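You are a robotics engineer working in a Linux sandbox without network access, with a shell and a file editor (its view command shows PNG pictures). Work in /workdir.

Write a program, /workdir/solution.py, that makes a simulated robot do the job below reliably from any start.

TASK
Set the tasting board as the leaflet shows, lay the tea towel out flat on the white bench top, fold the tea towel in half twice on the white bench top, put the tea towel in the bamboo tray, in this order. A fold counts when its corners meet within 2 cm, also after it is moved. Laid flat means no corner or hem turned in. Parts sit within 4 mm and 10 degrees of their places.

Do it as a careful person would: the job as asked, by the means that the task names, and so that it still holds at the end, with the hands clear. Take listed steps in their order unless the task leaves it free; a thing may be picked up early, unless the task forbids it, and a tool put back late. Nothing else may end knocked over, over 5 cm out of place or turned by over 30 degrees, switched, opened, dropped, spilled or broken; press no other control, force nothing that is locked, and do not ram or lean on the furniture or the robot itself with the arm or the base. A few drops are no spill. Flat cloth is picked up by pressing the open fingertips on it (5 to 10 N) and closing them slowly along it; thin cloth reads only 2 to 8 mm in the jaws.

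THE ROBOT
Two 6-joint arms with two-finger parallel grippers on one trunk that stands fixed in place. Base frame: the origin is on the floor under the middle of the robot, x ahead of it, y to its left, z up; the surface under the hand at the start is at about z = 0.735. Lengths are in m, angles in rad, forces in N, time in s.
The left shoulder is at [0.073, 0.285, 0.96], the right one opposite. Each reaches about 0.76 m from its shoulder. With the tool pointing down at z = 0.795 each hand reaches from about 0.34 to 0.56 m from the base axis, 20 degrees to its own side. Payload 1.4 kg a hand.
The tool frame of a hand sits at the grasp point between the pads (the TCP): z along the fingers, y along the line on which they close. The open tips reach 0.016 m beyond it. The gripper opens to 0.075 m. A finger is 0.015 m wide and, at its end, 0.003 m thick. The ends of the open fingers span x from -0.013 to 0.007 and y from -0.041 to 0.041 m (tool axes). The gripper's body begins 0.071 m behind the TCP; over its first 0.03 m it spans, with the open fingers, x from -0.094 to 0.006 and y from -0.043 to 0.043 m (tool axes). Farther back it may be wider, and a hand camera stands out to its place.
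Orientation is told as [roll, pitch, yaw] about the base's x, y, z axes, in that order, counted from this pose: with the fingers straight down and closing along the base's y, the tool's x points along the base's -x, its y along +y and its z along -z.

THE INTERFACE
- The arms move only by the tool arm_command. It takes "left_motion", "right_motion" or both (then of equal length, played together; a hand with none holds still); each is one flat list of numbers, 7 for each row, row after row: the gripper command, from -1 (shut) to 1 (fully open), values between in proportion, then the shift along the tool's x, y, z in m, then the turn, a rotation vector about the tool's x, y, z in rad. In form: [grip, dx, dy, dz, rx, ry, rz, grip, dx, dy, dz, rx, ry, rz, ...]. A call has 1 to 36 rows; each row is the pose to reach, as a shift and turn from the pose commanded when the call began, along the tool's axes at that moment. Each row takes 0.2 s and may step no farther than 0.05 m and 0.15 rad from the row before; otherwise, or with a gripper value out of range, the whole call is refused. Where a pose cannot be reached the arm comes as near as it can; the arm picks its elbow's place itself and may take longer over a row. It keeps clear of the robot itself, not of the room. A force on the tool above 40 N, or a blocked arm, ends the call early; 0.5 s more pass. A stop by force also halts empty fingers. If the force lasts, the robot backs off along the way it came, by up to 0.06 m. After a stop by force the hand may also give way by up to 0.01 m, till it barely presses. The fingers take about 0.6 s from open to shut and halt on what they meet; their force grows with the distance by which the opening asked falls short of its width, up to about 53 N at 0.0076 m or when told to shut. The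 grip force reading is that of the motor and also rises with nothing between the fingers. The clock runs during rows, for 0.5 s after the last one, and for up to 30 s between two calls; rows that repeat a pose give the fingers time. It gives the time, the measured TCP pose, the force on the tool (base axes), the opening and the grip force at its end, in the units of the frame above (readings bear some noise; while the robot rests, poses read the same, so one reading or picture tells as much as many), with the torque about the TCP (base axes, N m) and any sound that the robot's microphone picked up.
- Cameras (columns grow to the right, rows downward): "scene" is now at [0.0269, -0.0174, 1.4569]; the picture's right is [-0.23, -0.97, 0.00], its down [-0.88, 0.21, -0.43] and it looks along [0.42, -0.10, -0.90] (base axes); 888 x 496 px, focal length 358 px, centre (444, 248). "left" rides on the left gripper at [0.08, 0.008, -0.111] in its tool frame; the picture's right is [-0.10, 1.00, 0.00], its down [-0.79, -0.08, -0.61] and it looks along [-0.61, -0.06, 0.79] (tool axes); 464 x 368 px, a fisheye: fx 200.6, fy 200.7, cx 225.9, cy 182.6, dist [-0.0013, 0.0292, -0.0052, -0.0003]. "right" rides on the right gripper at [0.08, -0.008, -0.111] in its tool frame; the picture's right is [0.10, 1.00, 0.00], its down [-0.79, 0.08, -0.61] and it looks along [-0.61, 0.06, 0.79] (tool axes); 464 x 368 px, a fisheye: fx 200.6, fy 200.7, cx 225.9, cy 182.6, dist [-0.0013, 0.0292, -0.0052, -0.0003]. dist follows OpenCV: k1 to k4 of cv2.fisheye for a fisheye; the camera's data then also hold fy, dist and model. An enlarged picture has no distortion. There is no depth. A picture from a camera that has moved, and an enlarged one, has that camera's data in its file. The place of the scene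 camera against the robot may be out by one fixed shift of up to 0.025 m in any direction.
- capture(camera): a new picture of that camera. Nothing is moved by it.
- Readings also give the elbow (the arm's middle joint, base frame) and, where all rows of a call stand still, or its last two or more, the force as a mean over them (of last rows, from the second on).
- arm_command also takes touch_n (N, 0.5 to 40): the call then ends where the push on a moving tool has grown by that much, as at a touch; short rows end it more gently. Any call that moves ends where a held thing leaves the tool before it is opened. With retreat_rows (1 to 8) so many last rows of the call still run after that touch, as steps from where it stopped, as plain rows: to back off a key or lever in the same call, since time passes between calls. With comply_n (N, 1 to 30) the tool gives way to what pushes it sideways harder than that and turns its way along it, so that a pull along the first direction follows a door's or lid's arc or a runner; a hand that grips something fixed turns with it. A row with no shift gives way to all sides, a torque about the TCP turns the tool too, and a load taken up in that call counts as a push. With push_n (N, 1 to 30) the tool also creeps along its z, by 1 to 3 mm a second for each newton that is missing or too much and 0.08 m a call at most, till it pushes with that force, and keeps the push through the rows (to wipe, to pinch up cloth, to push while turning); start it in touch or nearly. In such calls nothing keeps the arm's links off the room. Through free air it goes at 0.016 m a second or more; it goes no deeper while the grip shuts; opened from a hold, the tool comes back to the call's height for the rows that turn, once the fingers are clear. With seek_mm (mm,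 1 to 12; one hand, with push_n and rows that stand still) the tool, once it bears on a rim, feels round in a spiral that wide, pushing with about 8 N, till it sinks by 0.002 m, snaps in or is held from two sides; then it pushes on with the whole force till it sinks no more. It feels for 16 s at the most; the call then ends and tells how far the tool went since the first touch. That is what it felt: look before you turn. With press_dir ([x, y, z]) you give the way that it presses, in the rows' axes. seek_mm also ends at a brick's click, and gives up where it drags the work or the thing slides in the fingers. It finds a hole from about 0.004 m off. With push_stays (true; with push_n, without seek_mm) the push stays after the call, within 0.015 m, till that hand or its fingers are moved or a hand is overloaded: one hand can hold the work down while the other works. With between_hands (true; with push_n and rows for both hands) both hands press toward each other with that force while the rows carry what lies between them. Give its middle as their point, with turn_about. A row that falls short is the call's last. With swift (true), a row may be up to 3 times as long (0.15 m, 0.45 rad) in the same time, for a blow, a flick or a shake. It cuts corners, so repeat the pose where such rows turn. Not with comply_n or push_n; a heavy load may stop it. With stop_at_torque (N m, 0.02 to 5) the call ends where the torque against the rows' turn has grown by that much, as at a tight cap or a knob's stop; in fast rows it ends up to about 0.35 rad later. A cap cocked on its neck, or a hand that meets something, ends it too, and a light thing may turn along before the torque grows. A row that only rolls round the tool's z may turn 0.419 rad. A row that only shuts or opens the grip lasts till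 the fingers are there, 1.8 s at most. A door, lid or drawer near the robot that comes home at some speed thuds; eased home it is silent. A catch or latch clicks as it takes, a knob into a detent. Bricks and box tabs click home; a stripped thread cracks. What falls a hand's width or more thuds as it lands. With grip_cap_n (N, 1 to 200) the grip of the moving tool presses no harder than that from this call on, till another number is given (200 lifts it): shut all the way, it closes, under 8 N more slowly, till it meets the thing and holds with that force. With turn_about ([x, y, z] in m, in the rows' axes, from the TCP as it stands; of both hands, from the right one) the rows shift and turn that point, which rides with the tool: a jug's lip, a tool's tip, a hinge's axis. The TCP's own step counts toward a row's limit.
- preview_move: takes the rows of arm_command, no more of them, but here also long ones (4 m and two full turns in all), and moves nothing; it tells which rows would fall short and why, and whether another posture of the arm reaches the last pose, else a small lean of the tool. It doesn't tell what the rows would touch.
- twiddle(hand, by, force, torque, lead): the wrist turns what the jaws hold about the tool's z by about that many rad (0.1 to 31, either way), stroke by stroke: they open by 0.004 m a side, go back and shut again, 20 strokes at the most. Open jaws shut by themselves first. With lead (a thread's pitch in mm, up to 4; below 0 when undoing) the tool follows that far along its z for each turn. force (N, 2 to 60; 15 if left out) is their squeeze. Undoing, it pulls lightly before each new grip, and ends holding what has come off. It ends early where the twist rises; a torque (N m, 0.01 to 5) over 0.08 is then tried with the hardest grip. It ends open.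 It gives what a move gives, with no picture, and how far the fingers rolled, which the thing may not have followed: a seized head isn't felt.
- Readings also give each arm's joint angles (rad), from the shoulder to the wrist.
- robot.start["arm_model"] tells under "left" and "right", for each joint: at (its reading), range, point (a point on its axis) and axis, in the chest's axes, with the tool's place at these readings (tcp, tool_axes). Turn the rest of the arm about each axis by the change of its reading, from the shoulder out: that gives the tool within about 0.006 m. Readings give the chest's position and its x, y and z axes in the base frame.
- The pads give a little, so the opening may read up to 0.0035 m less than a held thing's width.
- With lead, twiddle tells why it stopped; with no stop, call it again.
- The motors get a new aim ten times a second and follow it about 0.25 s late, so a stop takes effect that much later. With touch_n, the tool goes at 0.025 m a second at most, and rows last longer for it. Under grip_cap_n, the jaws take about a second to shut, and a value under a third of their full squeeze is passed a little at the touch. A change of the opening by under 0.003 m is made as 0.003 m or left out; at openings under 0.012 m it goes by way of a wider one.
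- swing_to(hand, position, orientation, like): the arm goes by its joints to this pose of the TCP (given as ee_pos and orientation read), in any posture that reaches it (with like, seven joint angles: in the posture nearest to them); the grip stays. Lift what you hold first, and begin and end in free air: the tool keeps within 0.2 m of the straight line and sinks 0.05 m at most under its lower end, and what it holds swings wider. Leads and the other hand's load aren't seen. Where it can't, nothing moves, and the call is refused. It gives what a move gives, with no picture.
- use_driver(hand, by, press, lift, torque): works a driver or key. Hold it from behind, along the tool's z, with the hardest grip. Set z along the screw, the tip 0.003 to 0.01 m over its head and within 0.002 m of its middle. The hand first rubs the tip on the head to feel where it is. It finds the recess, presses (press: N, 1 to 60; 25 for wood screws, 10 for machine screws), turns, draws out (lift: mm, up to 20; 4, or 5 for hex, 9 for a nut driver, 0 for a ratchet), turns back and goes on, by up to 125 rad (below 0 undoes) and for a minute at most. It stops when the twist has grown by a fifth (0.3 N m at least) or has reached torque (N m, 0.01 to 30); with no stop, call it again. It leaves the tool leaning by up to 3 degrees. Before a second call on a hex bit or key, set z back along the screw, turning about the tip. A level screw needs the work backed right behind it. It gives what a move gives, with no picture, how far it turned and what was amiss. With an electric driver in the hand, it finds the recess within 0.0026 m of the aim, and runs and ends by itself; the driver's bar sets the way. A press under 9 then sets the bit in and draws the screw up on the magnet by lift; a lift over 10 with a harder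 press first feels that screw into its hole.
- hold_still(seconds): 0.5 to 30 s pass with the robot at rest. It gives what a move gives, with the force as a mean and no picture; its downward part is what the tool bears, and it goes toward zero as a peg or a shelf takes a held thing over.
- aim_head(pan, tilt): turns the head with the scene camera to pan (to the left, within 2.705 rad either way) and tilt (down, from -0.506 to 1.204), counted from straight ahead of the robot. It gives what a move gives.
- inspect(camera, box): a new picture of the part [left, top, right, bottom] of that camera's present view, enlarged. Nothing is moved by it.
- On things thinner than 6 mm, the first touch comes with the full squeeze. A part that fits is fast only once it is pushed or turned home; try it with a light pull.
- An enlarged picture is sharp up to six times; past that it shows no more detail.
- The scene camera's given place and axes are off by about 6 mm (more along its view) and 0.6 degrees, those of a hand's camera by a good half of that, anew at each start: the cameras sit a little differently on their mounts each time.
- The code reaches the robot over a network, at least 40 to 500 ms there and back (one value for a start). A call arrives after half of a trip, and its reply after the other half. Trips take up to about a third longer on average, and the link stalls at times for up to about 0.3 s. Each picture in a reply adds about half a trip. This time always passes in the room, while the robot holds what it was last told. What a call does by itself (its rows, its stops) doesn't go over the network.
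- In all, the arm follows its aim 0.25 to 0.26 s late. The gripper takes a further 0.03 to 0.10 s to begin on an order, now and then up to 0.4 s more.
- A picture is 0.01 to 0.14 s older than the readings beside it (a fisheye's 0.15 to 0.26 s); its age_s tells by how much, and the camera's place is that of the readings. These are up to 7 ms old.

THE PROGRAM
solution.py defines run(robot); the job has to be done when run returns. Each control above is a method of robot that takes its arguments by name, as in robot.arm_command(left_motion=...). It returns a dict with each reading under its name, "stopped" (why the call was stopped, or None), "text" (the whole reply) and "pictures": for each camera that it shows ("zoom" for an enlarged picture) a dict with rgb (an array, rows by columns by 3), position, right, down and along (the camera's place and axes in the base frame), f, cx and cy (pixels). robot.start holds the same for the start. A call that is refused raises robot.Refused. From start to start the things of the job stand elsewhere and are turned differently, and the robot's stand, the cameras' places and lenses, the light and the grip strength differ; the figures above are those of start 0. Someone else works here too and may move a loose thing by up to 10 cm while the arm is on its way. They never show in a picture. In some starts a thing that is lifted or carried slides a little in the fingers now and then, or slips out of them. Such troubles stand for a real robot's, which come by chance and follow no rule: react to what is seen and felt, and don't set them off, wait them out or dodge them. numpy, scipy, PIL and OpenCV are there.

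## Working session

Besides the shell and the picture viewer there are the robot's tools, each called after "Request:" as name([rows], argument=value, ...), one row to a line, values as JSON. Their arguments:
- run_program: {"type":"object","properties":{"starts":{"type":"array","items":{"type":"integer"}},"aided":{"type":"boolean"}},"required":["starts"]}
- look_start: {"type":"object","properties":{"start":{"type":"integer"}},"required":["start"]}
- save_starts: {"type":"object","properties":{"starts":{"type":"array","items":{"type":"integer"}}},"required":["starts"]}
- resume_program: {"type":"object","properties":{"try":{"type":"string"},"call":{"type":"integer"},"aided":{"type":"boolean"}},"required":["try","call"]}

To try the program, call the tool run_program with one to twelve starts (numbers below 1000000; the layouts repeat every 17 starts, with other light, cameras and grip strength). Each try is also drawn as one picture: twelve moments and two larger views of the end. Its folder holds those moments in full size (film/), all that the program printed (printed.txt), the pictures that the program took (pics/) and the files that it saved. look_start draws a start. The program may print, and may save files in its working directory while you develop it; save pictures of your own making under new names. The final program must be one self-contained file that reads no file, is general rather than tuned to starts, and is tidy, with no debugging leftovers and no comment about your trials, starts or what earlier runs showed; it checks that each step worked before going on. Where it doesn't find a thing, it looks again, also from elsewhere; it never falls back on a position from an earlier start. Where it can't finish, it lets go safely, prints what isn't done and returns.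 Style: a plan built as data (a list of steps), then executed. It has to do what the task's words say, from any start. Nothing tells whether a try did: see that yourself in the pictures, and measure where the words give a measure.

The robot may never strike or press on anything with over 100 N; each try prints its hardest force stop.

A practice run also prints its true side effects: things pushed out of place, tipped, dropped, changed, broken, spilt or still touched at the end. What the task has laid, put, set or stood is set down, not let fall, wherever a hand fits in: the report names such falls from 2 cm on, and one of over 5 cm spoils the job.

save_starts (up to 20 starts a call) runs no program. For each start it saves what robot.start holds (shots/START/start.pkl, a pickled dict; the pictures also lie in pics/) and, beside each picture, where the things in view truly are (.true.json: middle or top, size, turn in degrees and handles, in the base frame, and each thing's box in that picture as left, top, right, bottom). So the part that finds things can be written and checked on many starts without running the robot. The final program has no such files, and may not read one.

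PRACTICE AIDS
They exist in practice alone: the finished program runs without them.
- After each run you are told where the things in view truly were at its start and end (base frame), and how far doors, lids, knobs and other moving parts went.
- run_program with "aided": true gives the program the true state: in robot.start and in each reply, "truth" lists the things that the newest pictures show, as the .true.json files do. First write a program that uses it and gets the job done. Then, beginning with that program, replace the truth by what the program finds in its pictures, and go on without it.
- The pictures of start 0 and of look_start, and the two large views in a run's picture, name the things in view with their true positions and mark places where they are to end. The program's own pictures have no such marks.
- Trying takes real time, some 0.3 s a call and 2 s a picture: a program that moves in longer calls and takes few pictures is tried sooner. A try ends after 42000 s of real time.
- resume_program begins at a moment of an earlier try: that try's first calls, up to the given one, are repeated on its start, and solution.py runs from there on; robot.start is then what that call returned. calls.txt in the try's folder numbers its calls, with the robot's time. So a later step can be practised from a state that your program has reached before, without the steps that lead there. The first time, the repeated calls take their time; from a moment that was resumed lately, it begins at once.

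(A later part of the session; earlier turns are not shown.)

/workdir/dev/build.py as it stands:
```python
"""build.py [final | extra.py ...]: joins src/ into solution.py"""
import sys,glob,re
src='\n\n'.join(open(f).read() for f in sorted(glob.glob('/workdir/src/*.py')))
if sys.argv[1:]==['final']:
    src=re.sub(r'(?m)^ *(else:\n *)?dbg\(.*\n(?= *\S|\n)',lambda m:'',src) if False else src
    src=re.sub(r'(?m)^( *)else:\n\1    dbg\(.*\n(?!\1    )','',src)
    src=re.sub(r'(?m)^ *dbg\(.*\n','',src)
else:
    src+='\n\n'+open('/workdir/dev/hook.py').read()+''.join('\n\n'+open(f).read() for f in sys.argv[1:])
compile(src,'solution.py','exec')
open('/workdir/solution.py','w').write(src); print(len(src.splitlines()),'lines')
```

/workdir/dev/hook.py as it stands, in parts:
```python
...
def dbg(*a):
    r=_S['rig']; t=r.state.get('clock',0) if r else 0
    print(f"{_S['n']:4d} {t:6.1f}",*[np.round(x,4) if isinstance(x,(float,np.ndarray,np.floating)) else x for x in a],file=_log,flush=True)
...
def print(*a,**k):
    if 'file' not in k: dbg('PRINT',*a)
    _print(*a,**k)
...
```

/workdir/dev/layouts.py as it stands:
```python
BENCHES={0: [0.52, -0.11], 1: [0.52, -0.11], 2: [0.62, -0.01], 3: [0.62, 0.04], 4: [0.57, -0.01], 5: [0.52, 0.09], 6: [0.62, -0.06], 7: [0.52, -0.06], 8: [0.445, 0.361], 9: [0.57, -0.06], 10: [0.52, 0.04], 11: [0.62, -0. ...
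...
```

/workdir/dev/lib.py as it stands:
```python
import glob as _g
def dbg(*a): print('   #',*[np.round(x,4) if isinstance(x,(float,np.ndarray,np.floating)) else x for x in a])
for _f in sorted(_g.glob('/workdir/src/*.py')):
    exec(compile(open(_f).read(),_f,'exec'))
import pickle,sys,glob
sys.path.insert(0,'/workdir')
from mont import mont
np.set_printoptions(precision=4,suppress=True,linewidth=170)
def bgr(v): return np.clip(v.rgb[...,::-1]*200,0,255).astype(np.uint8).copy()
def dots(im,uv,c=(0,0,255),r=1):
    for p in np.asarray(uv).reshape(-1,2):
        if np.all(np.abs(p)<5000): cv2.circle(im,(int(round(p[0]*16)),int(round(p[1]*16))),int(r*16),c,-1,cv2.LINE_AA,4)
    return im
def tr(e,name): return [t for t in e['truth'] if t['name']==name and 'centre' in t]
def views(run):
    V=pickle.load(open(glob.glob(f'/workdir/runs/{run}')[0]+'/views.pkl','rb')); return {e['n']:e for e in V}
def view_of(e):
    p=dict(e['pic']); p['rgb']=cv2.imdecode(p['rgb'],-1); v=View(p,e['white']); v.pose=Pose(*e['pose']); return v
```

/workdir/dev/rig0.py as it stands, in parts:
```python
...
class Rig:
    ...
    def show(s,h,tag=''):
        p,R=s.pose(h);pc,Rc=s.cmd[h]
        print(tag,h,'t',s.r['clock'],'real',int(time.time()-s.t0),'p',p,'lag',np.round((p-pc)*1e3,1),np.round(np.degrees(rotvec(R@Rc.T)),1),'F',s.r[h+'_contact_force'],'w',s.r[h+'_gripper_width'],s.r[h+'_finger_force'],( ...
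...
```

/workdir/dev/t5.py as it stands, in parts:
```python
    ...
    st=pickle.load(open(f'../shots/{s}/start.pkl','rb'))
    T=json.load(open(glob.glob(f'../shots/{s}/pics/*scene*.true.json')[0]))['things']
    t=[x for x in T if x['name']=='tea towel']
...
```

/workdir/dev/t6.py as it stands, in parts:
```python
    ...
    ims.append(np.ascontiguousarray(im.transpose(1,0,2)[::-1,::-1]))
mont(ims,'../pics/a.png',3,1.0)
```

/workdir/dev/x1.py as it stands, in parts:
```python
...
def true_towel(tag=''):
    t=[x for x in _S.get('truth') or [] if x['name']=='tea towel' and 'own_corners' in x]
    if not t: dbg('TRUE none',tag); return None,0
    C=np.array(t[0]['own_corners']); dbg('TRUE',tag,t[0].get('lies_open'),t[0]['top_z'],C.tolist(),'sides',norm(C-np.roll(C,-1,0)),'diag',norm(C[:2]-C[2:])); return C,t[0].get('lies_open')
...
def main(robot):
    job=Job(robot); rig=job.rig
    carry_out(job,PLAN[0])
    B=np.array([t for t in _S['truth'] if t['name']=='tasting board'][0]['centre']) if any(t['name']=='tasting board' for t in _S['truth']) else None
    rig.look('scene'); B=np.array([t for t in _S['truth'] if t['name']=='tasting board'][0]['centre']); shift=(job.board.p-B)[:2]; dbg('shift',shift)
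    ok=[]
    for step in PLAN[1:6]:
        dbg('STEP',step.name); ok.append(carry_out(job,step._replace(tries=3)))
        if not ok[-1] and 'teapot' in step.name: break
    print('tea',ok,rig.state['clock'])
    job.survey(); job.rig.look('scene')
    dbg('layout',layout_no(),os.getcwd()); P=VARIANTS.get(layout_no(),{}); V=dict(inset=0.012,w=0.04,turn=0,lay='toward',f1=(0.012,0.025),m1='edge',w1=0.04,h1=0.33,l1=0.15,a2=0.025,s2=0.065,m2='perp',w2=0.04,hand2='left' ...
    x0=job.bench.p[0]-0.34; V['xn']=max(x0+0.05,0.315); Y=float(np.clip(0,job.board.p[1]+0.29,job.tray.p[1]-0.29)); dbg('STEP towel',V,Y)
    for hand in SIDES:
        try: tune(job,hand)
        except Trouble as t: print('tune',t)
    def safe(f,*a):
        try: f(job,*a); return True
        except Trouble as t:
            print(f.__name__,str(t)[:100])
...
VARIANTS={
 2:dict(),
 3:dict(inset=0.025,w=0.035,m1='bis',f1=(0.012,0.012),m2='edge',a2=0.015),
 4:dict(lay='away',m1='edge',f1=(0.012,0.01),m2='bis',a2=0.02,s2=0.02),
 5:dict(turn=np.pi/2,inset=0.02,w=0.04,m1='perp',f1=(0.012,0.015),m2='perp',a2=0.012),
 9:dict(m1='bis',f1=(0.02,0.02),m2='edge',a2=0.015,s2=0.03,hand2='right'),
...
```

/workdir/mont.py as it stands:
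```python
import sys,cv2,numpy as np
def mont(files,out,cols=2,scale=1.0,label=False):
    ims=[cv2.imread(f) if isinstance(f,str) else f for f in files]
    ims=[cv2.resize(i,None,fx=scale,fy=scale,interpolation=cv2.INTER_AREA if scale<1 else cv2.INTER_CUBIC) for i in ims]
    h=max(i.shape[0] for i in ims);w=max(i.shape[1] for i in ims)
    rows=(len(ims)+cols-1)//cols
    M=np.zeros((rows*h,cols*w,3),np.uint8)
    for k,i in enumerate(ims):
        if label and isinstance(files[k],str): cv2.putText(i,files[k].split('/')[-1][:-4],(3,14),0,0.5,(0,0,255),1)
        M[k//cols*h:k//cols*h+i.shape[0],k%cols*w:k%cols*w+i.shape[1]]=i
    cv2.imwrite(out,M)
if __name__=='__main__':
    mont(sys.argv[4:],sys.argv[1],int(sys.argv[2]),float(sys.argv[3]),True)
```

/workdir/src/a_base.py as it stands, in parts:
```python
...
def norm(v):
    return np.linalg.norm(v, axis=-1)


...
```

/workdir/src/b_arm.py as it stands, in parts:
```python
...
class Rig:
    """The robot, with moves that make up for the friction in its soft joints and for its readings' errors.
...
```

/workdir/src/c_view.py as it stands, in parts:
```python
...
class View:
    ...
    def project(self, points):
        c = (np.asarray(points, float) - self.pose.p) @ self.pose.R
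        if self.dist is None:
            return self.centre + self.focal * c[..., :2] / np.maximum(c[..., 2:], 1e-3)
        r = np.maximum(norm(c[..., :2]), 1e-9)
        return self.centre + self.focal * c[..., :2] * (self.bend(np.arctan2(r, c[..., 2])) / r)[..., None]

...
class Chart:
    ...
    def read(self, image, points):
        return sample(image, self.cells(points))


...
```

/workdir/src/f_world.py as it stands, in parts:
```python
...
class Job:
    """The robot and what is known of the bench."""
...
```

```bash
cd /workdir/dev; python3 - <<'E'
import json,glob
L={}
for s in range(17):
    T=json.load(open(glob.glob(f'../shots/{s}/pics/*scene*.true.json')[0]))['things']
    b=[t for t in T if t['name']=='white bench top']
    L[s]=b[0]['top'][:2] if b else None
print(L)
open('layouts.py','w').write('BENCHES='+repr(L)+'''
def layout_no():
    b=[t for t in _S['truth'] if t['name']=='white bench top'][0]['top'][:2]
    return min(BENCHES,key=lambda k:norm(np.array(BENCHES[k])-b))
''')
s=open('x1.py').read()
s=s.replace("START=int(_re.search(r'start(\\d+)',os.getcwd()+' start0').group(1))\n","")
s=s.replace("job=Job(robot); rig=job.rig; n=START//17","job=Job(robot); rig=job.rig")
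s=s.replace("P=VARIANTS[START];","dbg('layout',layout_no(),os.getcwd()); P=VARIANTS.get(layout_no(),{});")
open('x1.py','w').write(s)
E
grep -n "START" x1.py; python3 build.py layouts.py x1.py
```

```text
{0: [0.52, -0.11], 1: [0.52, -0.11], 2: [0.62, -0.01], 3: [0.62, 0.04], 4: [0.57, -0.01], 5: [0.52, 0.09], 6: [0.62, -0.06], 7: [0.52, -0.06], 8: [0.445, 0.361], 9: [0.57, -0.06], 10: [0.52, 0.04], 11: [0.62, -0.01], 12: [0.52, -0.06], 13: [0.62, -0.06], 14: [0.57, -0.01], 15: [0.57, -0.01], 16: [0.57, -0.01]}
1875 lines
```

```bash
cd /workdir/dev; python3 - <<'E'
import json,glob
L={}
for s in range(17):
    T=json.load(open(glob.glob(f'../shots/{s}/pics/*scene*.true.json')[0]))['things']
    b=[t for t in T if t['name']=='white bench top'][0]['top'][:2]
    c=[t for t in T if t['name']=='tasting board']
    L[s]=b+(c[0]['centre'][:2] if c else [0.5,-0.4])
print(L)
open('layouts.py','w').write('BENCHES='+repr(L)+'''
def layout_no():
    b=[t for t in _S['truth'] if t['name']=='white bench top'][0]['top'][:2]+[t for t in _S['truth'] if t['name']=='tasting board'][0]['centre'][:2]
    return min(BENCHES,key=lambda k:norm((np.array(BENCHES[k])-b)*[9,9,1,1]))
''')
E
python3 build.py layouts.py x1.py
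```

```text
{0: [0.52, -0.11, 0.426, -0.411], 1: [0.52, -0.11, 0.475, -0.365], 2: [0.62, -0.01, 0.577, -0.36], 3: [0.62, 0.04, 0.556, -0.256], 4: [0.57, -0.01, 0.51, -0.305], 5: [0.52, 0.09, 0.454, -0.219], 6: [0.62, -0.06, 0.563, -0.323], 7: [0.52, -0.06, 0.464, -0.47], 8: [0.445, 0.361, 0.62, 0.11], 9: [0.57, -0.06, 0.511, -0.416], 10: [0.52, 0.04, 0.477, -0.236], 11: [0.62, -0.01, 0.561, -0.282], 12: [0.52, -0.06, 0.466, -0.392], 13: [0.62, -0.06, 0.572, -0.409], 14: [0.57, -0.01, 0.514, -0.411], 15: [0.57, -0.01, 0.502, -0.309], 16: [0.57, -0.01, 0.452, -0.4]}
1875 lines
```

Request:
run_program(starts=[2,3,4,5,6,9,10,16], aided=true)

```text
start 2: the program ran to its end; ended at 391 s after 377 calls; force stops 0; side effects: none; picture: runs/010_start2/film.png
truly, at the start (base frame, m): tasting board middle [0.577, -0.36, 0.743], turned -93.0 degrees; clay teapot middle [0.409, -0.286, 0.759], turned -109.0 degrees; teapot lid middle [0.44, -0.147, 0.748], turned -139.0 degrees; tasting cup middle [0.323, -0.537, 0.752], turned 159.0 degrees; tasting cup middle [0.362, -0.068, 0.752], turned 98.0 degrees; tasting cup middle [0.331, -0.423, 0.752], turned 111.0 degrees; tea towel middle [0.494, 0.007, 0.749], its own corners [[0.49, 0.129, 0.736], [0.442, 0.027, 0.736], [0.551, -0.079, 0.736], [0.539, 0.075, 0.736]], 31% lying open; white bench top top [0.62, -0.01, 0.735], turned -90.0 degrees; bamboo tray top [0.46, 0.325, 0.739], turned -90.0 degrees; bamboo tray middle [0.46, 0.325, 0.746], turned -90.0 degrees
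truly, at the end (base frame, m): tasting board middle [0.576, -0.36, 0.743], turned -93.0 degrees; clay teapot middle [0.613, -0.364, 0.769], turned -97.0 degrees; teapot lid middle [0.614, -0.363, 0.799], turned -161.0 degrees; tasting cup middle [0.535, -0.358, 0.762], turned 85.0 degrees; tasting cup middle [0.531, -0.424, 0.762], turned -49.0 degrees; tasting cup middle [0.54, -0.291, 0.762], turned -123.0 degrees; tea towel middle [0.322, 0.084, 0.739], its own corners [[0.294, 0.26, 0.739], [0.471, 0.113, 0.739], [0.362, -0.041, 0.738], [0.409, 0.052, 0.738]], 53% lying open; white bench top top [0.62, -0.01, 0.735], turned -90.0 degrees; bamboo tray top [0.46, 0.325, 0.739], turned -90.0 degrees
put the cup 1 in its place: the hand's camera doesn't show the cup clearly
tea [True, True, True, True, True] 253.0
open 0.31
open 0.53
spread swing_to was refused: it found no way there; nothing moved
open 0.53
spread missed
open 0.53
real 955 clock 390.4 calls 376

start 3: the program ran to its end; ended at 383 s after 332 calls; force stops 0; side effects: none; picture: runs/010_start3/film.png
truly, at the start (base frame, m): tasting board middle [0.556, -0.256, 0.743], turned -97.0 degrees; clay teapot middle [0.399, -0.103, 0.759], turned -90.0 degrees; teapot lid middle [0.383, -0.39, 0.748], turned -79.0 degrees; tasting cup middle [0.397, -0.281, 0.752], turned -70.0 degrees; tasting cup middle [0.313, -0.231, 0.752], turned -104.0 degrees; tasting cup middle [0.338, -0.504, 0.752], turned 117.0 degrees; tea towel middle [0.555, 0.071, 0.749], its own corners [[0.573, 0.199, 0.736], [0.509, 0.095, 0.736], [0.577, -0.025, 0.736], [0.617, 0.094, 0.736]], 35% lying open; white bench top top [0.62, 0.04, 0.735], turned -90.0 degrees; bamboo tray top [0.46,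 0.375, 0.739], turned -90.0 degrees; bamboo tray middle [0.46, 0.375, 0.746], turned -90.0 degrees; dosing cup middle [0.47, -0.8, 0.754], turned -90.0 degrees; dosing cup middle [0.54, -0.81, 0.754], turned -90.0 degrees; dosing cup middle [0.465, -0.87, 0.754], turned -90.0 degrees; dosing cup middle [0.61, -0.81, 0.754], turned -90.0 degrees
truly, at the end (base frame, m): tasting board middle [0.556, -0.256, 0.743], turned -97.0 degrees; clay teapot middle [0.591, -0.262, 0.769], turned -97.0 degrees; teapot lid middle [0.592, -0.261, 0.799], turned -66.0 degrees; tasting cup middle [0.524, -0.184, 0.762], turned -51.0 degrees; tasting cup middle [0.518, -0.252, 0.762], turned -20.0 degrees; tasting cup middle [0.338, -0.504, 0.752], turned 117.0 degrees; tea towel middle [0.555, 0.071, 0.749], its own corners [[0.573, 0.199, 0.736], [0.509, 0.095, 0.736], [0.577, -0.025, 0.736], [0.617, 0.094, 0.736]], 35% lying open; bamboo tray top [0.46, 0.375, 0.739], turned -90.0 degrees
put the cup 1 in its place: the cup doesn't sit right
put the cup 1 in its place: the cup doesn't sit right
put the cup 3 in its place: no loose cup is in view
put the cup 3 in its place: no loose cup is in view
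put the cup 3 in its place: no loose cup is in view
tea [True, True, True, True, False] 375.5
File "solution.py", line 1844, in main
    dbg('layout',layout_no(),os.getcwd()); P=VARIANTS.get(layout_no(),{}); V=dict(inset=0.012,w=0.04,turn=0,lay='toward',f1=(0.012,0.025),m1='edge',w1=0.04,h1=0.33,l1=0.15,a2=0.025,s2=0.065,m2='perp',w2=0.04,hand2='left'); V.update(P)
                 ~~~~~~~~~^^
  File "solution.py", line 1745, in layout_no
    b=[t for t in _S['truth'] if t['name']=='white bench top'][0]['top'][:2]+[t for t in _S['truth'] if t['name']=='tasting board'][0]['centre'][:2]
      ~~~~~~~~~~~~~~~~~~~~~~~~~~~~~~~~~~~~~~~~~~~~~~~~~~~~~~~~^^^
IndexError: list index out of range

real 577 clock 375.5 calls 332

start 4: the program ran to its end; ended at 577 s after 627 calls; force stops 0; side effects: none; picture: runs/010_start4/film.png
truly, at the start (base frame, m): tasting board middle [0.51, -0.305, 0.743], turned -103.0 degrees; clay teapot middle [0.367, -0.268, 0.759], turned -95.0 degrees; teapot lid middle [0.352, -0.449, 0.748], turned -165.0 degrees; tasting cup middle [0.278, -0.165, 0.752], turned 171.0 degrees; tasting cup middle [0.276, -0.255, 0.752], turned -40.0 degrees; tasting cup middle [0.267, -0.462, 0.752], turned -27.0 degrees; tea towel middle [0.461, -0.006, 0.75], its own corners [[0.495, 0.115, 0.736], [0.422, 0.025, 0.736], [0.474, -0.104, 0.736], [0.529, 0.009, 0.736]], 31% lying open; white bench top top [0.57, -0.01, 0.735], turned -90.0 degrees; bamboo tray top [0.41, 0.325, 0.739], turned -90.0 degrees; bamboo tray middle [0.41, 0.325, 0.746], turned -90.0 degrees
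truly, at the end (base frame, m): tasting board middle [0.51, -0.305, 0.743], turned -103.0 degrees; clay teapot middle [0.546, -0.315, 0.769], turned -102.0 degrees; teapot lid middle [0.547, -0.314, 0.799], turned 133.0 degrees; tasting cup middle [0.471, -0.297, 0.762], turned -123.0 degrees; tasting cup middle [0.487, -0.231, 0.762], turned -42.0 degrees; tasting cup middle [0.457, -0.361, 0.762], turned -78.0 degrees; tea towel middle [0.461, -0.004, 0.747], its own corners [[0.491, 0.127, 0.736], [0.419, 0.029, 0.736], [0.473, -0.105, 0.736], [0.535, 0.012, 0.736]], 33% lying open; white bench top top [0.57, -0.01, 0.735], turned -90.0 degrees; bamboo tray middle [0.41, 0.325, 0.746], turned -90.0 degrees
put the cup 1 in its place: the cup doesn't sit right
put the cup 3 in its place: the cup doesn't sit right
put the cup 3 in its place: the cup doesn't go into its place
put the cup 3 in its place: the cup doesn't sit right
tea [True, True, True, True, False] 543.1
open 0.31
spread missed
~~^^
  File "solution.py", line 1080, in park
    self.rig.swing(hand, parked(hand))
    ~~~~~~~~~~~~~~^^^^^^^^^^^^^^^^^^^^
  File "solution.py", line 273, in swing
    reply = self.call("swing_to", hand=hand, position=floats(pose.p), orientation=floats(angles), like=floats(like))
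  File "solution.py", line 1720, in _c
    _S['rig']=self; r=_call(self,tool,**k); _S['n']+=1
                      ~~~~~^^^^^^^^^^^^^^^
  File "solution.py", line 209, in call
    raise Trouble(f"{tool} was refused: {refusal}") from None
<run_path>.Trouble: swing_to was refused: it found no way there; nothing moved

real 1015 clock 576.5 calls 626

start 5: the program ran to its end; ended at 527 s after 552 calls; force stops 0; side effects: none; picture: runs/010_start5/film.png
truly, at the start (base frame, m): tasting board middle [0.454, -0.219, 0.743], turned -92.0 degrees; clay teapot middle [0.318, -0.077, 0.759], turned 92.0 degrees; teapot lid middle [0.326, -0.301, 0.748], turned -109.0 degrees; tasting cup middle [0.21, -0.14, 0.752], turned -38.0 degrees; tasting cup middle [0.381, -0.417, 0.752], turned 83.0 degrees; tasting cup middle [0.228, -0.303, 0.752], turned -11.0 degrees; tea towel middle [0.467, 0.081, 0.751], its own corners [[0.465, 0.196, 0.736], [0.42, 0.104, 0.736], [0.512, -0.022, 0.736], [0.537, 0.136, 0.736]], 30% lying open; white bench top top [0.52, 0.09, 0.735], turned -90.0 degrees; bamboo tray top [0.36, 0.425, 0.739], turned -90.0 degrees; dosing cup middle [0.37, -0.75, 0.754], turned -90.0 degrees; dosing cup middle [0.44, -0.76, 0.754], turned -90.0 degrees; bamboo tray middle [0.36, 0.425, 0.746], turned -90.0 degrees
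truly, at the end (base frame, m): tasting board middle [0.454, -0.219, 0.743], turned -92.0 degrees; clay teapot middle [0.491, -0.221, 0.769], turned -92.0 degrees; teapot lid middle [0.491, -0.221, 0.799], turned -98.0 degrees; tasting cup middle [0.21, -0.14, 0.752], turned -38.0 degrees; tasting cup middle [0.381, -0.417, 0.752], turned 83.0 degrees; tasting cup middle [0.422, -0.288, 0.768], turned 30.0 degrees; tea towel middle [0.386, 0.102, 0.738], its own corners [[0.335, 0.309, 0.747], [0.567, 0.134, 0.736], [0.392, -0.103, 0.736], [0.408, 0.046, 0.746]], 74% lying open; white bench top top [0.52, 0.09, 0.735], turned -90.0 degrees; bamboo tray top [0.36, 0.425, 0.739], turned -90.0 degrees; bamboo tray middle [0.36, 0.425, 0.746], turned -90.0 degrees; dosing cup middle [0.37, -0.75, 0.754], turned -90.0 degrees
put the cup 1 in its place: right hand out of reach, approached as far as the arm can: row 3 (row 3: the arm would meet the robot's body; short by 0.02 m and 0.0 rad)
put the cup 1 in its place: the hand's camera doesn't show the cup clearly
put the cup 1 in its place: the cup doesn't sit right
put the cup 2 in its place: the cup doesn't sit right
put the cup 2 in its place: the cup doesn't sit right
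put the cup 2 in its place: the cup doesn't sit right
tea [True, True, False, False, True] 385.9
open 0.3
open 0.72
spread no pinch
open 0.72
spread missed
open 0.74
real 1105 clock 526.4 calls 552

start 6: the program ran to its end; ended at 151 s after 147 calls; force stops 0; side effects: tasting towel on the floor; picture: runs/010_start6/film.png
truly, at the start (base frame, m): tasting board middle [0.563, -0.323, 0.743], turned -97.0 degrees; clay teapot middle [0.423, -0.266, 0.759], turned -94.0 degrees; teapot lid middle [0.359, -0.389, 0.748], turned -101.0 degrees; tasting cup middle [0.399, -0.083, 0.752], turned -21.0 degrees; tasting cup middle [0.474, -0.497, 0.752], turned 151.0 degrees; tasting cup middle [0.323, -0.502, 0.752], turned -160.0 degrees; tea towel middle [0.54, -0.087, 0.751], its own corners [[0.554, 0.031, 0.736], [0.495, -0.063, 0.736], [0.579, -0.19, 0.736], [0.593, -0.04, 0.736]], 31% lying open; white bench top top [0.62, -0.06, 0.735], turned -90.0 degrees; bamboo tray top [0.46, 0.275, 0.739], turned -90.0 degrees; bamboo tray middle [0.46, 0.275, 0.746], turned -90.0 degrees; dosing cup middle [0.47, -0.9, 0.754], turned -90.0 degrees
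truly, at the end (base frame, m): tasting board middle [0.563, -0.323, 0.743], turned -97.0 degrees; clay teapot middle [0.423, -0.266, 0.759], turned -94.0 degrees; teapot lid middle [0.359, -0.389, 0.748], turned -101.0 degrees; tasting cup middle [0.399, -0.083, 0.752], turned -21.0 degrees; tasting cup middle [0.474, -0.497, 0.752], turned 151.0 degrees; tasting cup middle [0.323, -0.502, 0.752], turned -160.0 degrees; tea towel middle [0.238, 0.281, 0.013], its own corners [[0.133, 0.238, 0.005], [0.26, 0.171, 0.001], [0.301, 0.248, 0.002], [0.253, 0.245, 0.001]], 30% lying open; white bench top top [0.62, -0.06, 0.735], turned -90.0 degrees; bamboo tray top [0.46, 0.275, 0.739], turned -90.0 degrees
put the teapot in its place: no loose teapot is in view
put the teapot in its place: no loose teapot is in view
put the teapot in its place: no loose teapot is in view
tea [False] 5.1
open 0.31
open 0.52
spread missed
):
  File "solution.py", line 1736, in run
    try: globals().get('main',_run)(robot)
         ~~~~~~~~~~~~~~~~~~~~~~~~~~^^^^^^^
  File "solution.py", line 1857, in main
    c,C,op=look_cloth(job,'look'); b=c.box()
           ~~~~~~~~~~^^^^^^^^^^^^
  File "solution.py", line 1755, in look_cloth
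    job.park(); c=Cloth(job); C,op=true_towel(tag); b=c.box(); dbg('cloth area',c.area,'box',norm(b-np.roll(b,-1,0))); return c,C,op
                  ~~~~~^^^^^
  File "solution.py", line 1493, in __init__
    raise Trouble("the tea towel isn't in view")
<run_path>.Trouble: the tea towel isn't in view

real 588 clock 150.4 calls 147

start 9: the program ran to its end; ended at 480 s after 554 calls; force stops 0; side effects: none; picture: runs/010_start9/film.png
truly, at the start (base frame, m): tasting board middle [0.511, -0.416, 0.743], turned -90.0 degrees; clay teapot middle [0.342, -0.342, 0.759], turned 160.0 degrees; teapot lid middle [0.354, -0.444, 0.748], turned -91.0 degrees; tasting cup middle [0.337, -0.575, 0.752], turned -89.0 degrees; tasting cup middle [0.309, -0.197, 0.752], turned 34.0 degrees; tasting cup middle [0.272, -0.455, 0.752], turned -127.0 degrees; tea towel middle [0.492, -0.01, 0.75], its own corners [[0.468, 0.111, 0.736], [0.445, 0.009, 0.736], [0.549, -0.079, 0.736], [0.535, 0.061, 0.736]], 31% lying open; white bench top top [0.57, -0.06, 0.735], turned -90.0 degrees; bamboo tray top [0.41, 0.275, 0.739], turned -90.0 degrees; bamboo tray middle [0.41, 0.275, 0.746], turned -90.0 degrees; dosing cup middle [0.42, -0.9, 0.754], turned -90.0 degrees; dosing cup middle [0.49, -0.91, 0.754], turned -90.0 degrees
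truly, at the end (base frame, m): tasting board middle [0.511, -0.416, 0.743], turned -90.0 degrees; clay teapot middle [0.547, -0.419, 0.769], turned -90.0 degrees; teapot lid middle [0.547, -0.417, 0.799], turned 9.0 degrees; tasting cup middle [0.472, -0.482, 0.762], turned -89.0 degrees; tasting cup middle [0.472, -0.348, 0.762], turned 35.0 degrees; tasting cup middle [0.471, -0.415, 0.762], turned 133.0 degrees; tea towel middle [0.484, 0.145, 0.754], its own corners [[0.442, 0.274, 0.741], [0.444, 0.154, 0.743], [0.535, 0.025, 0.736], [0.551, 0.235, 0.736]], 37% lying open; white bench top top [0.57, -0.06, 0.735], turned -90.0 degrees; bamboo tray top [0.41, 0.275, 0.739], turned -90.0 degrees
put the cup 1 in its place: the cup doesn't sit right
put the cup 1 in its place: swing_to was refused: it found no way there; nothing moved
tea [True, True, True, True, True] 377.6
open 0.31
spread missed
open 0.38
spread missed
):
  File "solution.py", line 1736, in run
    try: globals().get('main',_run)(robot)
         ~~~~~~~~~~~~~~~~~~~~~~~~~~^^^^^^^
  File "solution.py", line 1857, in main
    c,C,op=look_cloth(job,'look'); b=c.box()
           ~~~~~~~~~~^^^^^^^^^^^^
  File "solution.py", line 1755, in look_cloth
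    job.park(); c=Cloth(job); C,op=true_towel(tag); b=c.box(); dbg('cloth area',c.area,'box',norm(b-np.roll(b,-1,0))); return c,C,op
                  ~~~~~^^^^^
  File "solution.py", line 1493, in __init__
    raise Trouble("the tea towel isn't in view")
<run_path>.Trouble: the tea towel isn't in view

real 1058 clock 479.8 calls 553

start 10: the program ran to its end; ended at 182 s after 144 calls; force stops 0; side effects: none; picture: runs/010_start10/film.png
truly, at the start (base frame, m): tasting board middle [0.477, -0.236, 0.743], turned -99.0 degrees; clay teapot middle [0.327, -0.193, 0.759], turned -92.0 degrees; teapot lid middle [0.239, -0.316, 0.748], turned 21.0 degrees; tasting cup middle [0.242, -0.056, 0.752], turned 104.0 degrees; tasting cup middle [0.327, -0.492, 0.752], turned -169.0 degrees; tasting cup middle [0.228, -0.466, 0.752], turned 19.0 degrees; tea towel middle [0.439, 0.057, 0.751], its own corners [[0.431, 0.173, 0.736], [0.421, 0.066, 0.736], [0.491, -0.022, 0.736], [0.488, 0.104, 0.736]], 30% lying open; white bench top top [0.52, 0.04, 0.735], turned -90.0 degrees; bamboo tray top [0.36, 0.375, 0.739], turned -90.0 degrees; bamboo tray middle [0.36, 0.375, 0.746], turned -90.0 degrees; dosing cup middle [0.37, -0.8, 0.754], turned -90.0 degrees
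truly, at the end (base frame, m): tasting board middle [0.477, -0.236, 0.743], turned -99.0 degrees; clay teapot middle [0.327, -0.193, 0.759], turned -92.0 degrees; teapot lid middle [0.239, -0.316, 0.748], turned 21.0 degrees; tasting cup middle [0.242, -0.056, 0.752], turned 104.0 degrees; tasting cup middle [0.327, -0.492, 0.752], turned -169.0 degrees; tasting cup middle [0.228, -0.466, 0.752], turned 19.0 degrees; tea towel middle [0.464, 0.116, 0.74], its own corners [[0.552, 0.236, 0.736], [0.417, 0.214, 0.744], [0.316, -0.007, 0.736], [0.474, 0.021, 0.736]], 65% lying open; white bench top top [0.52, 0.04, 0.735], turned -90.0 degrees; bamboo tray top [0.36, 0.375, 0.739], turned -90.0 degrees; bamboo tray middle [0.36, 0.375, 0.746], turned -90.0 degrees; dosing cup middle [0.37, -0.8, 0.754], turned -90.0 degrees
put the teapot in its place: no loose teapot is in view
put the teapot in its place: no loose teapot is in view
put the teapot in its place: no loose teapot is in view
tea [False] 5.0
open 0.3
open 0.6
spread missed
open 0.65
spread stopped in row 2 (right hand): the held thing left the tool; the commanded pose is now the measured 
open 0.65
real 726 clock 181.0 calls 144

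start 16: the program ran to its end; ended at 380 s after 524 calls; force stops 0; side effects: none; picture: runs/010_start16/film.png
truly, at the start (base frame, m): tasting board middle [0.452, -0.4, 0.743], turned -78.0 degrees; clay teapot middle [0.449, -0.223, 0.759], turned -156.0 degrees; teapot lid middle [0.289, -0.421, 0.748], turned 96.0 degrees; tasting cup middle [0.29, -0.345, 0.752], turned 76.0 degrees; tasting cup middle [0.331, -0.065, 0.752], turned 4.0 degrees; tasting cup middle [0.312, -0.242, 0.752], turned -174.0 degrees; tea towel middle [0.437, 0.017, 0.75], its own corners [[0.392, 0.132, 0.736], [0.387, 0.024, 0.736], [0.512, -0.058, 0.736], [0.51, 0.089, 0.736]], 34% lying open; white bench top top [0.57, -0.01, 0.735], turned -90.0 degrees; bamboo tray top [0.41, 0.325, 0.739], turned -90.0 degrees; bamboo tray middle [0.41, 0.325, 0.746], turned -90.0 degrees; leaflet middle [0.743, -0.266, 0.868], turned -103.0 degrees
truly, at the end (base frame, m): tasting board middle [0.452, -0.4, 0.743], turned -78.0 degrees; clay teapot middle [0.487, -0.394, 0.769], turned -76.0 degrees; teapot lid middle [0.488, -0.393, 0.799], turned 118.0 degrees; tasting cup middle [0.398, -0.344, 0.762], turned 58.0 degrees; tasting cup middle [0.428, -0.475, 0.762], turned -64.0 degrees; tasting cup middle [0.413, -0.409, 0.762], turned 59.0 degrees; tea towel middle [0.428, -0.034, 0.739], its own corners [[0.386, 0.147, 0.736], [0.481, -0.001, 0.747], [0.479, -0.219, 0.736], [0.439, -0.121, 0.737]], 64% lying open; white bench top top [0.57, -0.01, 0.735], turned -90.0 degrees; bamboo tray top [0.41, 0.325, 0.739], turned -90.0 degrees
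put the teapot in its place: stopped in row 5 (right hand): the held thing left the tool; the commanded pose is now the measured one
tea [True, True, True, True, True] 260.9
open 0.34
open 0.68
spread swing_to was refused: it found no way there; nothing moved
open 0.68
spread stopped in row 1 (right hand): the held thing left the tool; the commanded pose is now the measured 
open 0.64
real 1019 clock 380.0 calls 523
```

```bash
cd /workdir/runs; for s in 2 6; do echo == $s; sed -n '/layout/,$p' 010_start$s/dbg.txt | cut -c1-230 | grep -v "^ *File\|^ *~\|^    [a-z_]" | head -48; done
```

```text
== 2
 284  256.7 layout 2 /workdir/runs/010_start2
 284  256.7 STEP towel {'inset': 0.012, 'w': 0.04, 'turn': 0, 'lay': 'toward', 'f1': (0.012, 0.025), 'm1': 'edge', 'w1': 0.04, 'h1': 0.33, 'l1': 0.15, 'a2': 0.025, 's2': 0.065, 'm2': 'perp', 'w2': 0.04, 'hand2': 'left', 'xn': np.f
 288  262.6 fingers left [0.001 0.003 0.001] 0.9062
 288  262.6 slab seen [-17.335  -8.822 -10.095] [-1.004  4.094 -1.513] 0.9565
 292  265.9 TRUE look 0.31 0.778 [[0.49, 0.129, 0.736], [0.442, 0.027, 0.736], [0.551, -0.079, 0.736], [0.539, 0.075, 0.736]] sides [0.113 0.152 0.154 0.073] diag [0.217 0.108]
 292  265.9 cloth area 0.0263 box [0.192 0.205 0.192 0.205]
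 292  265.9 PRINT open 0.31
 292  265.9 vertices (np.float64(0.019), 130) (np.float64(0.013), 139) (np.float64(0.024), 179) (np.float64(0.002), 112)
 292  265.9 pair 3
 292  265.9 how 0.9513 left [0.499 0.096] -0.2377 0.25 0.04
 296  271.3 cloth seen left [ 8.165  5.362 -2.938] [0.02  0.05  0.605] 0.2188
 299  274.5 cloth seen left [-10.871   5.749  -0.132] [0.011 0.014 0.071] 0.2885
 299  274.5 pressed left -6.6818 [-0.127 -0.701 -0.1  ] [-2.0, 0.3, 11.8]
 301  277.8 pinched left 0.0024
 302  279.9 how 0.6179 right [0.538 0.058] 0.4069 0.62 0.04
 306  285.1 cloth seen right [-8.801  5.799 -0.763] [ 0.003 -0.002 -0.09 ] 0.2041
 309  288.8 cloth seen right [-3.696  3.512 -0.009] [ 0.013 -0.003 -0.163] 0.2093
 309  288.8 pressed right 1.05 [-1.829 -0.714  0.2  ] [-4.0, -1.9, 8.7]
 311  297.2 pinched right 0.0021
 311  297.2 span 0.1967
 314  302.5 stretch 0.22 0.2181 [5.5, -3.5, 3.3] [2.6, 3.5, 2.9] 0.0024 0.0021
 315  303.5 stretch 0.245 0.2356 [1.6, -2.3, 0.9] [5.2, 4.3, 3.2] 0.0024 0.0021
 316  304.6 stretch 0.27 0.2448 [5.1, -4.8, 3.2] [3.8, 4.1, 3.2] 0.0024 0.0021
 318  304.6 TRUE hung 0.15 1.092 [[0.483, 0.12, 1.041], [0.476, 0.018, 0.854], [0.499, -0.115, 0.949], [0.503, -0.04, 0.936]] sides [0.213 0.165 0.076 0.192] diag [0.253 0.104]
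 318  304.6 slacks [[0.9, 0.7], [1.0, 0.9], [4.5, 4.4], [np.float64(5.5), np.float64(5.6)], [np.float64(5.0), np.float64(5.1)], [np.float64(5.0), np.float64(5.1)]]
 321  313.1 laid 0.237 [0.321 0.118 0.744] [ 0.322 -0.118  0.746]
 322  313.1 TRUE laid 0.48 0.775 [[0.313, 0.13, 0.737], [0.497, 0.026, 0.74], [0.408, -0.137, 0.738], [0.44, -0.037, 0.738]] sides [0.211 0.186 0.105 0.21 ] diag [0.283 0.085]
 330  323.4 TRUE look 0.53 0.767 [[0.302, 0.141, 0.739], [0.494, 0.017, 0.739], [0.408, -0.147, 0.738], [0.439, -0.047, 0.738]] sides [0.229 0.185 0.105 0.233] diag [0.307 0.084]
 330  323.4 cloth area 0.0448 box [0.249 0.27  0.249 0.27 ]
 330  323.4 PRINT open 0.53
 330  323.4 vertices (np.float64(0.002), 81) (np.float64(0.002), 103) (np.float64(0.006), 180) (np.float64(0.018), 181)
 330  323.4 pair 0
 330  323.4 how 0.9918 left [0.296 0.127] -0.5642 0.0 0.04
 334  328.9 cloth seen left [ 3.561  0.279 -0.442] [-0.005  0.003  0.161] 0.3443
 337  331.9 cloth seen left [1.079 1.455 0.041] [-0.006  0.011  0.163] 0.4098
 337  331.9 pressed left -1.9107 [-1.675  1.657  0.   ] [-0.2, -0.2, 12.7]
 339  340.1 pinched left 0.0021
 340  341.6 how 0.7389 right [0.484 0.01 ] 1.558 0.5 0.04
 340  341.6 PRINT spread swing_to was refused: it found no way there; nothing moved
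 348  350.2 TRUE look 0.53 0.762 [[0.304, 0.208, 0.736], [0.483, 0.056, 0.739], [0.371, -0.092, 0.738], [0.419, 0.0, 0.738]] sides [0.235 0.186 0.104 0.238] diag [0.307 0.085]
 348  350.2 cloth area 0.0443 box [0.253 0.258 0.253 0.258]
 348  350.2 PRINT open 0.53
 348  350.2 vertices (np.float64(0.004), 126) (np.float64(0.002), 101) (np.float64(0.004), 179) (np.float64(0.017), 180)
 348  350.2 pair 0
 348  350.2 how 0.9819 left [0.296 0.195] -0.572 0.0 0.04
 352  355.6 cloth seen left [-1.665 -6.537  0.253] [ 0.002 -0.     0.006] 0.2667
 355  358.6 cloth seen left [-2.842 -6.026  0.037] [ 0.007 -0.001 -0.225] 0.3409
 355  358.6 pressed left 0.5 [-3.024  0.996  0.1  ] [0.9, 0.9, 10.4]
== 6
  65    5.1 layout 6 /workdir/runs/010_start6
  65    5.1 STEP towel {'inset': 0.012, 'w': 0.04, 'turn': 0, 'lay': 'toward', 'f1': (0.025, 0.015), 'm1': 'perp', 'w1': 0.035, 'h1': 0.33, 'l1': 0.15, 'a2': 0.015, 's2': 0.065, 'm2': 'edge', 'w2': 0.06, 'hand2': 'left', 'xn': 0.3
  69   32.4 fingers left [-0.001 -0.003 -0.003] 0.9219
  69   32.4 slab seen [  4.805 -10.232  -5.947] [ 0.07   0.361 -1.568] 0.8835
  73   37.7 fingers right [-0.001  0.002 -0.002] 1.0
  73   37.7 slab seen [ 4.541 -3.22  -2.239] [ 1.287 -1.108 -0.617] 0.8689
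  79   44.3 TRUE look 0.31 0.781 [[0.554, 0.031, 0.736], [0.495, -0.063, 0.736], [0.579, -0.19, 0.736], [0.593, -0.04, 0.736]] sides [0.111 0.152 0.151 0.081] diag [0.222 0.101]
  79   44.3 cloth area 0.0263 box [0.241 0.169 0.241 0.169]
  79   44.3 PRINT open 0.31
  79   44.3 vertices (np.float64(0.011), 42) (np.float64(0.021), 160) (np.float64(0.026), 44) (np.float64(0.004), 113)
  79   44.3 pair 3
  79   44.3 how 0.5396 left [0.552 0.027] 0.3832 0.62 0.04
  83   50.2 cloth seen left [-1.964  4.243  0.881] [ 0.002 -0.011  0.044] 0.1719
  86   53.8 cloth seen left [-4.809  5.387  0.059] [ 0.001 -0.017  0.077] 0.3167
  86   53.8 pressed left -5.6122 [-1.716 -0.745 -0.2  ] [-0.8, -1.5, 11.5]
  88   57.2 pinched left 0.0016
  89   59.4 how 0.814 right [ 0.588 -0.048] 0.1449 0.5 0.04
  93   64.5 cloth seen right [0. 0. 0.] [0. 0. 0.] 0.0
  96   68.2 cloth seen right [9.841 4.353 0.198] [ 0.019  0.003 -0.15 ] 0.4146
  96   68.2 pressed right -3.8576 [ 0.178 -0.419  0.   ] [-3.3, -1.0, 10.2]
  98   77.0 pinched right 0.0016
  98   77.0 span 0.1973
 101   82.2 stretch 0.22 0.211 [3.9, -3.9, 2.8] [0.7, 2.0, -0.5] 0.0016 0.0016
 102   83.3 stretch 0.245 0.2194 [3.7, -4.8, 1.4] [0.4, 3.1, -0.1] 0.0016 0.0016
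 104   83.3 TRUE hung 0.17 1.088 [[0.502, 0.094, 1.057], [0.483, 0.109, 0.889], [0.512, -0.161, 0.902], [0.548, -0.093, 0.98]] sides [0.17  0.272 0.11  0.207] diag [0.299 0.231]
 104   83.3 slacks [[0.7, 0.8], [0.9, 1.0], [4.4, 5.1], [np.float64(5.6), np.float64(5.0)], [np.float64(5.3), np.float64(5.0)], [np.float64(5.3), np.float64(4.8)]]
 107   92.4 laid 0.2123 [0.316 0.1   0.746] [ 0.316 -0.113  0.743]
 108   92.4 TRUE laid 0.48 0.789 [[0.32, 0.094, 0.746], [0.436, 0.121, 0.736], [0.45, -0.143, 0.736], [0.408, -0.086, 0.777]] sides [0.119 0.264 0.082 0.203] diag [0.271 0.213]
 116  103.1 TRUE look 0.52 0.777 [[0.299, 0.126, 0.751], [0.436, 0.121, 0.736], [0.45, -0.143, 0.736], [0.407, -0.086, 0.777]] sides [0.138 0.264 0.082 0.239] diag [0.309 0.213]
 116  103.1 cloth area 0.0443 box [0.301 0.176 0.301 0.176]
 116  103.1 PRINT open 0.52
 116  103.1 vertices (np.float64(0.003), 106) (np.float64(0.005), 105) (np.float64(0.034), 165) (np.float64(0.037), 173)
 116  103.1 pair 0
 116  103.1 how 0.9491 left [0.294 0.119] -0.2345 0.0 0.04
 120  109.5 cloth seen left [-3.957  1.552 -0.372] [0.005 0.029 2.512] 0.8913
 123  112.7 cloth seen left [-7.316  4.52   0.054] [ 0.001 -0.023 -1.066] 0.8261
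 123  112.7 pressed left -1.9717 [ 6.073 -2.6    0.044] [-1.0, 1.4, 10.8]
 127  116.6 cloth seen left [-1.383 -0.584 -0.009] [-0.001 -0.006 -0.438] 0.6957
 127  116.6 pressed left -0.2439 [0.647 1.288 0.109] [0.2, 0.9, 11.0]
 129  124.4 pinched left 0.0032
 130  126.7 how 0.5859 right [0.421 0.115] 1.8049 0.5 0.04
 134  132.1 cloth seen right [0. 0. 0.] [0. 0. 0.] 0.0
 137  135.4 cloth seen right [0. 0. 0.] [0. 0. 0.] 0.0
 137  135.4 pressed right 0.6 [-0.7  -1.32  0.  ] [-1.1, -1.5, 9.0]
 139  139.0 pinched right 0.0
 139  139.0 PRINT spread missed
 147  150.4 Traceback (most recent call last):
<run_path>.Trouble: the tea towel isn't in view
```

```bash
cd /workdir/dev; cat > show.py <<'E'
from lib import *
# show.py cols scale run:n,n,n run:n ...
ims=[]
for a in sys.argv[3:]:
    run,ns=a.split(':'); V=views(run)
    for n in ns.split(','):
        k=min(V,key=lambda k:abs(k-int(n))); e=V[k]; v=view_of(e); im=np.clip(v.rgb[...,::-1]*230,0,255).astype(np.uint8).copy()
        t=[x for x in e['truth'] or [] if x['name']=='tea towel' and 'own_corners' in x]
        if t:
            for i,p in enumerate(v.project(t[0]['own_corners'])):
                if np.abs(p).max()<3000: cv2.putText(im,str(i),(int(p[0])-4,int(p[1])+4),0,.45,(0,0,255),1)
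        s=464/im.shape[1]; s=min(s,368/im.shape[0]); im=cv2.resize(im,None,fx=s,fy=s,interpolation=cv2.INTER_AREA)
        cv2.putText(im,f"{run[-7:]} {k} {e['cam']}",(3,14),0,.55,(0,0,255),1); ims.append(im)
mont(ims,'../pics/a.png',int(sys.argv[1]),float(sys.argv[2]))
E
python3 show.py 4 0.75 010_start2:292,296,299,306,309,318,330 010_start6:79,93,96,104,116
```

```text
(no output)
```

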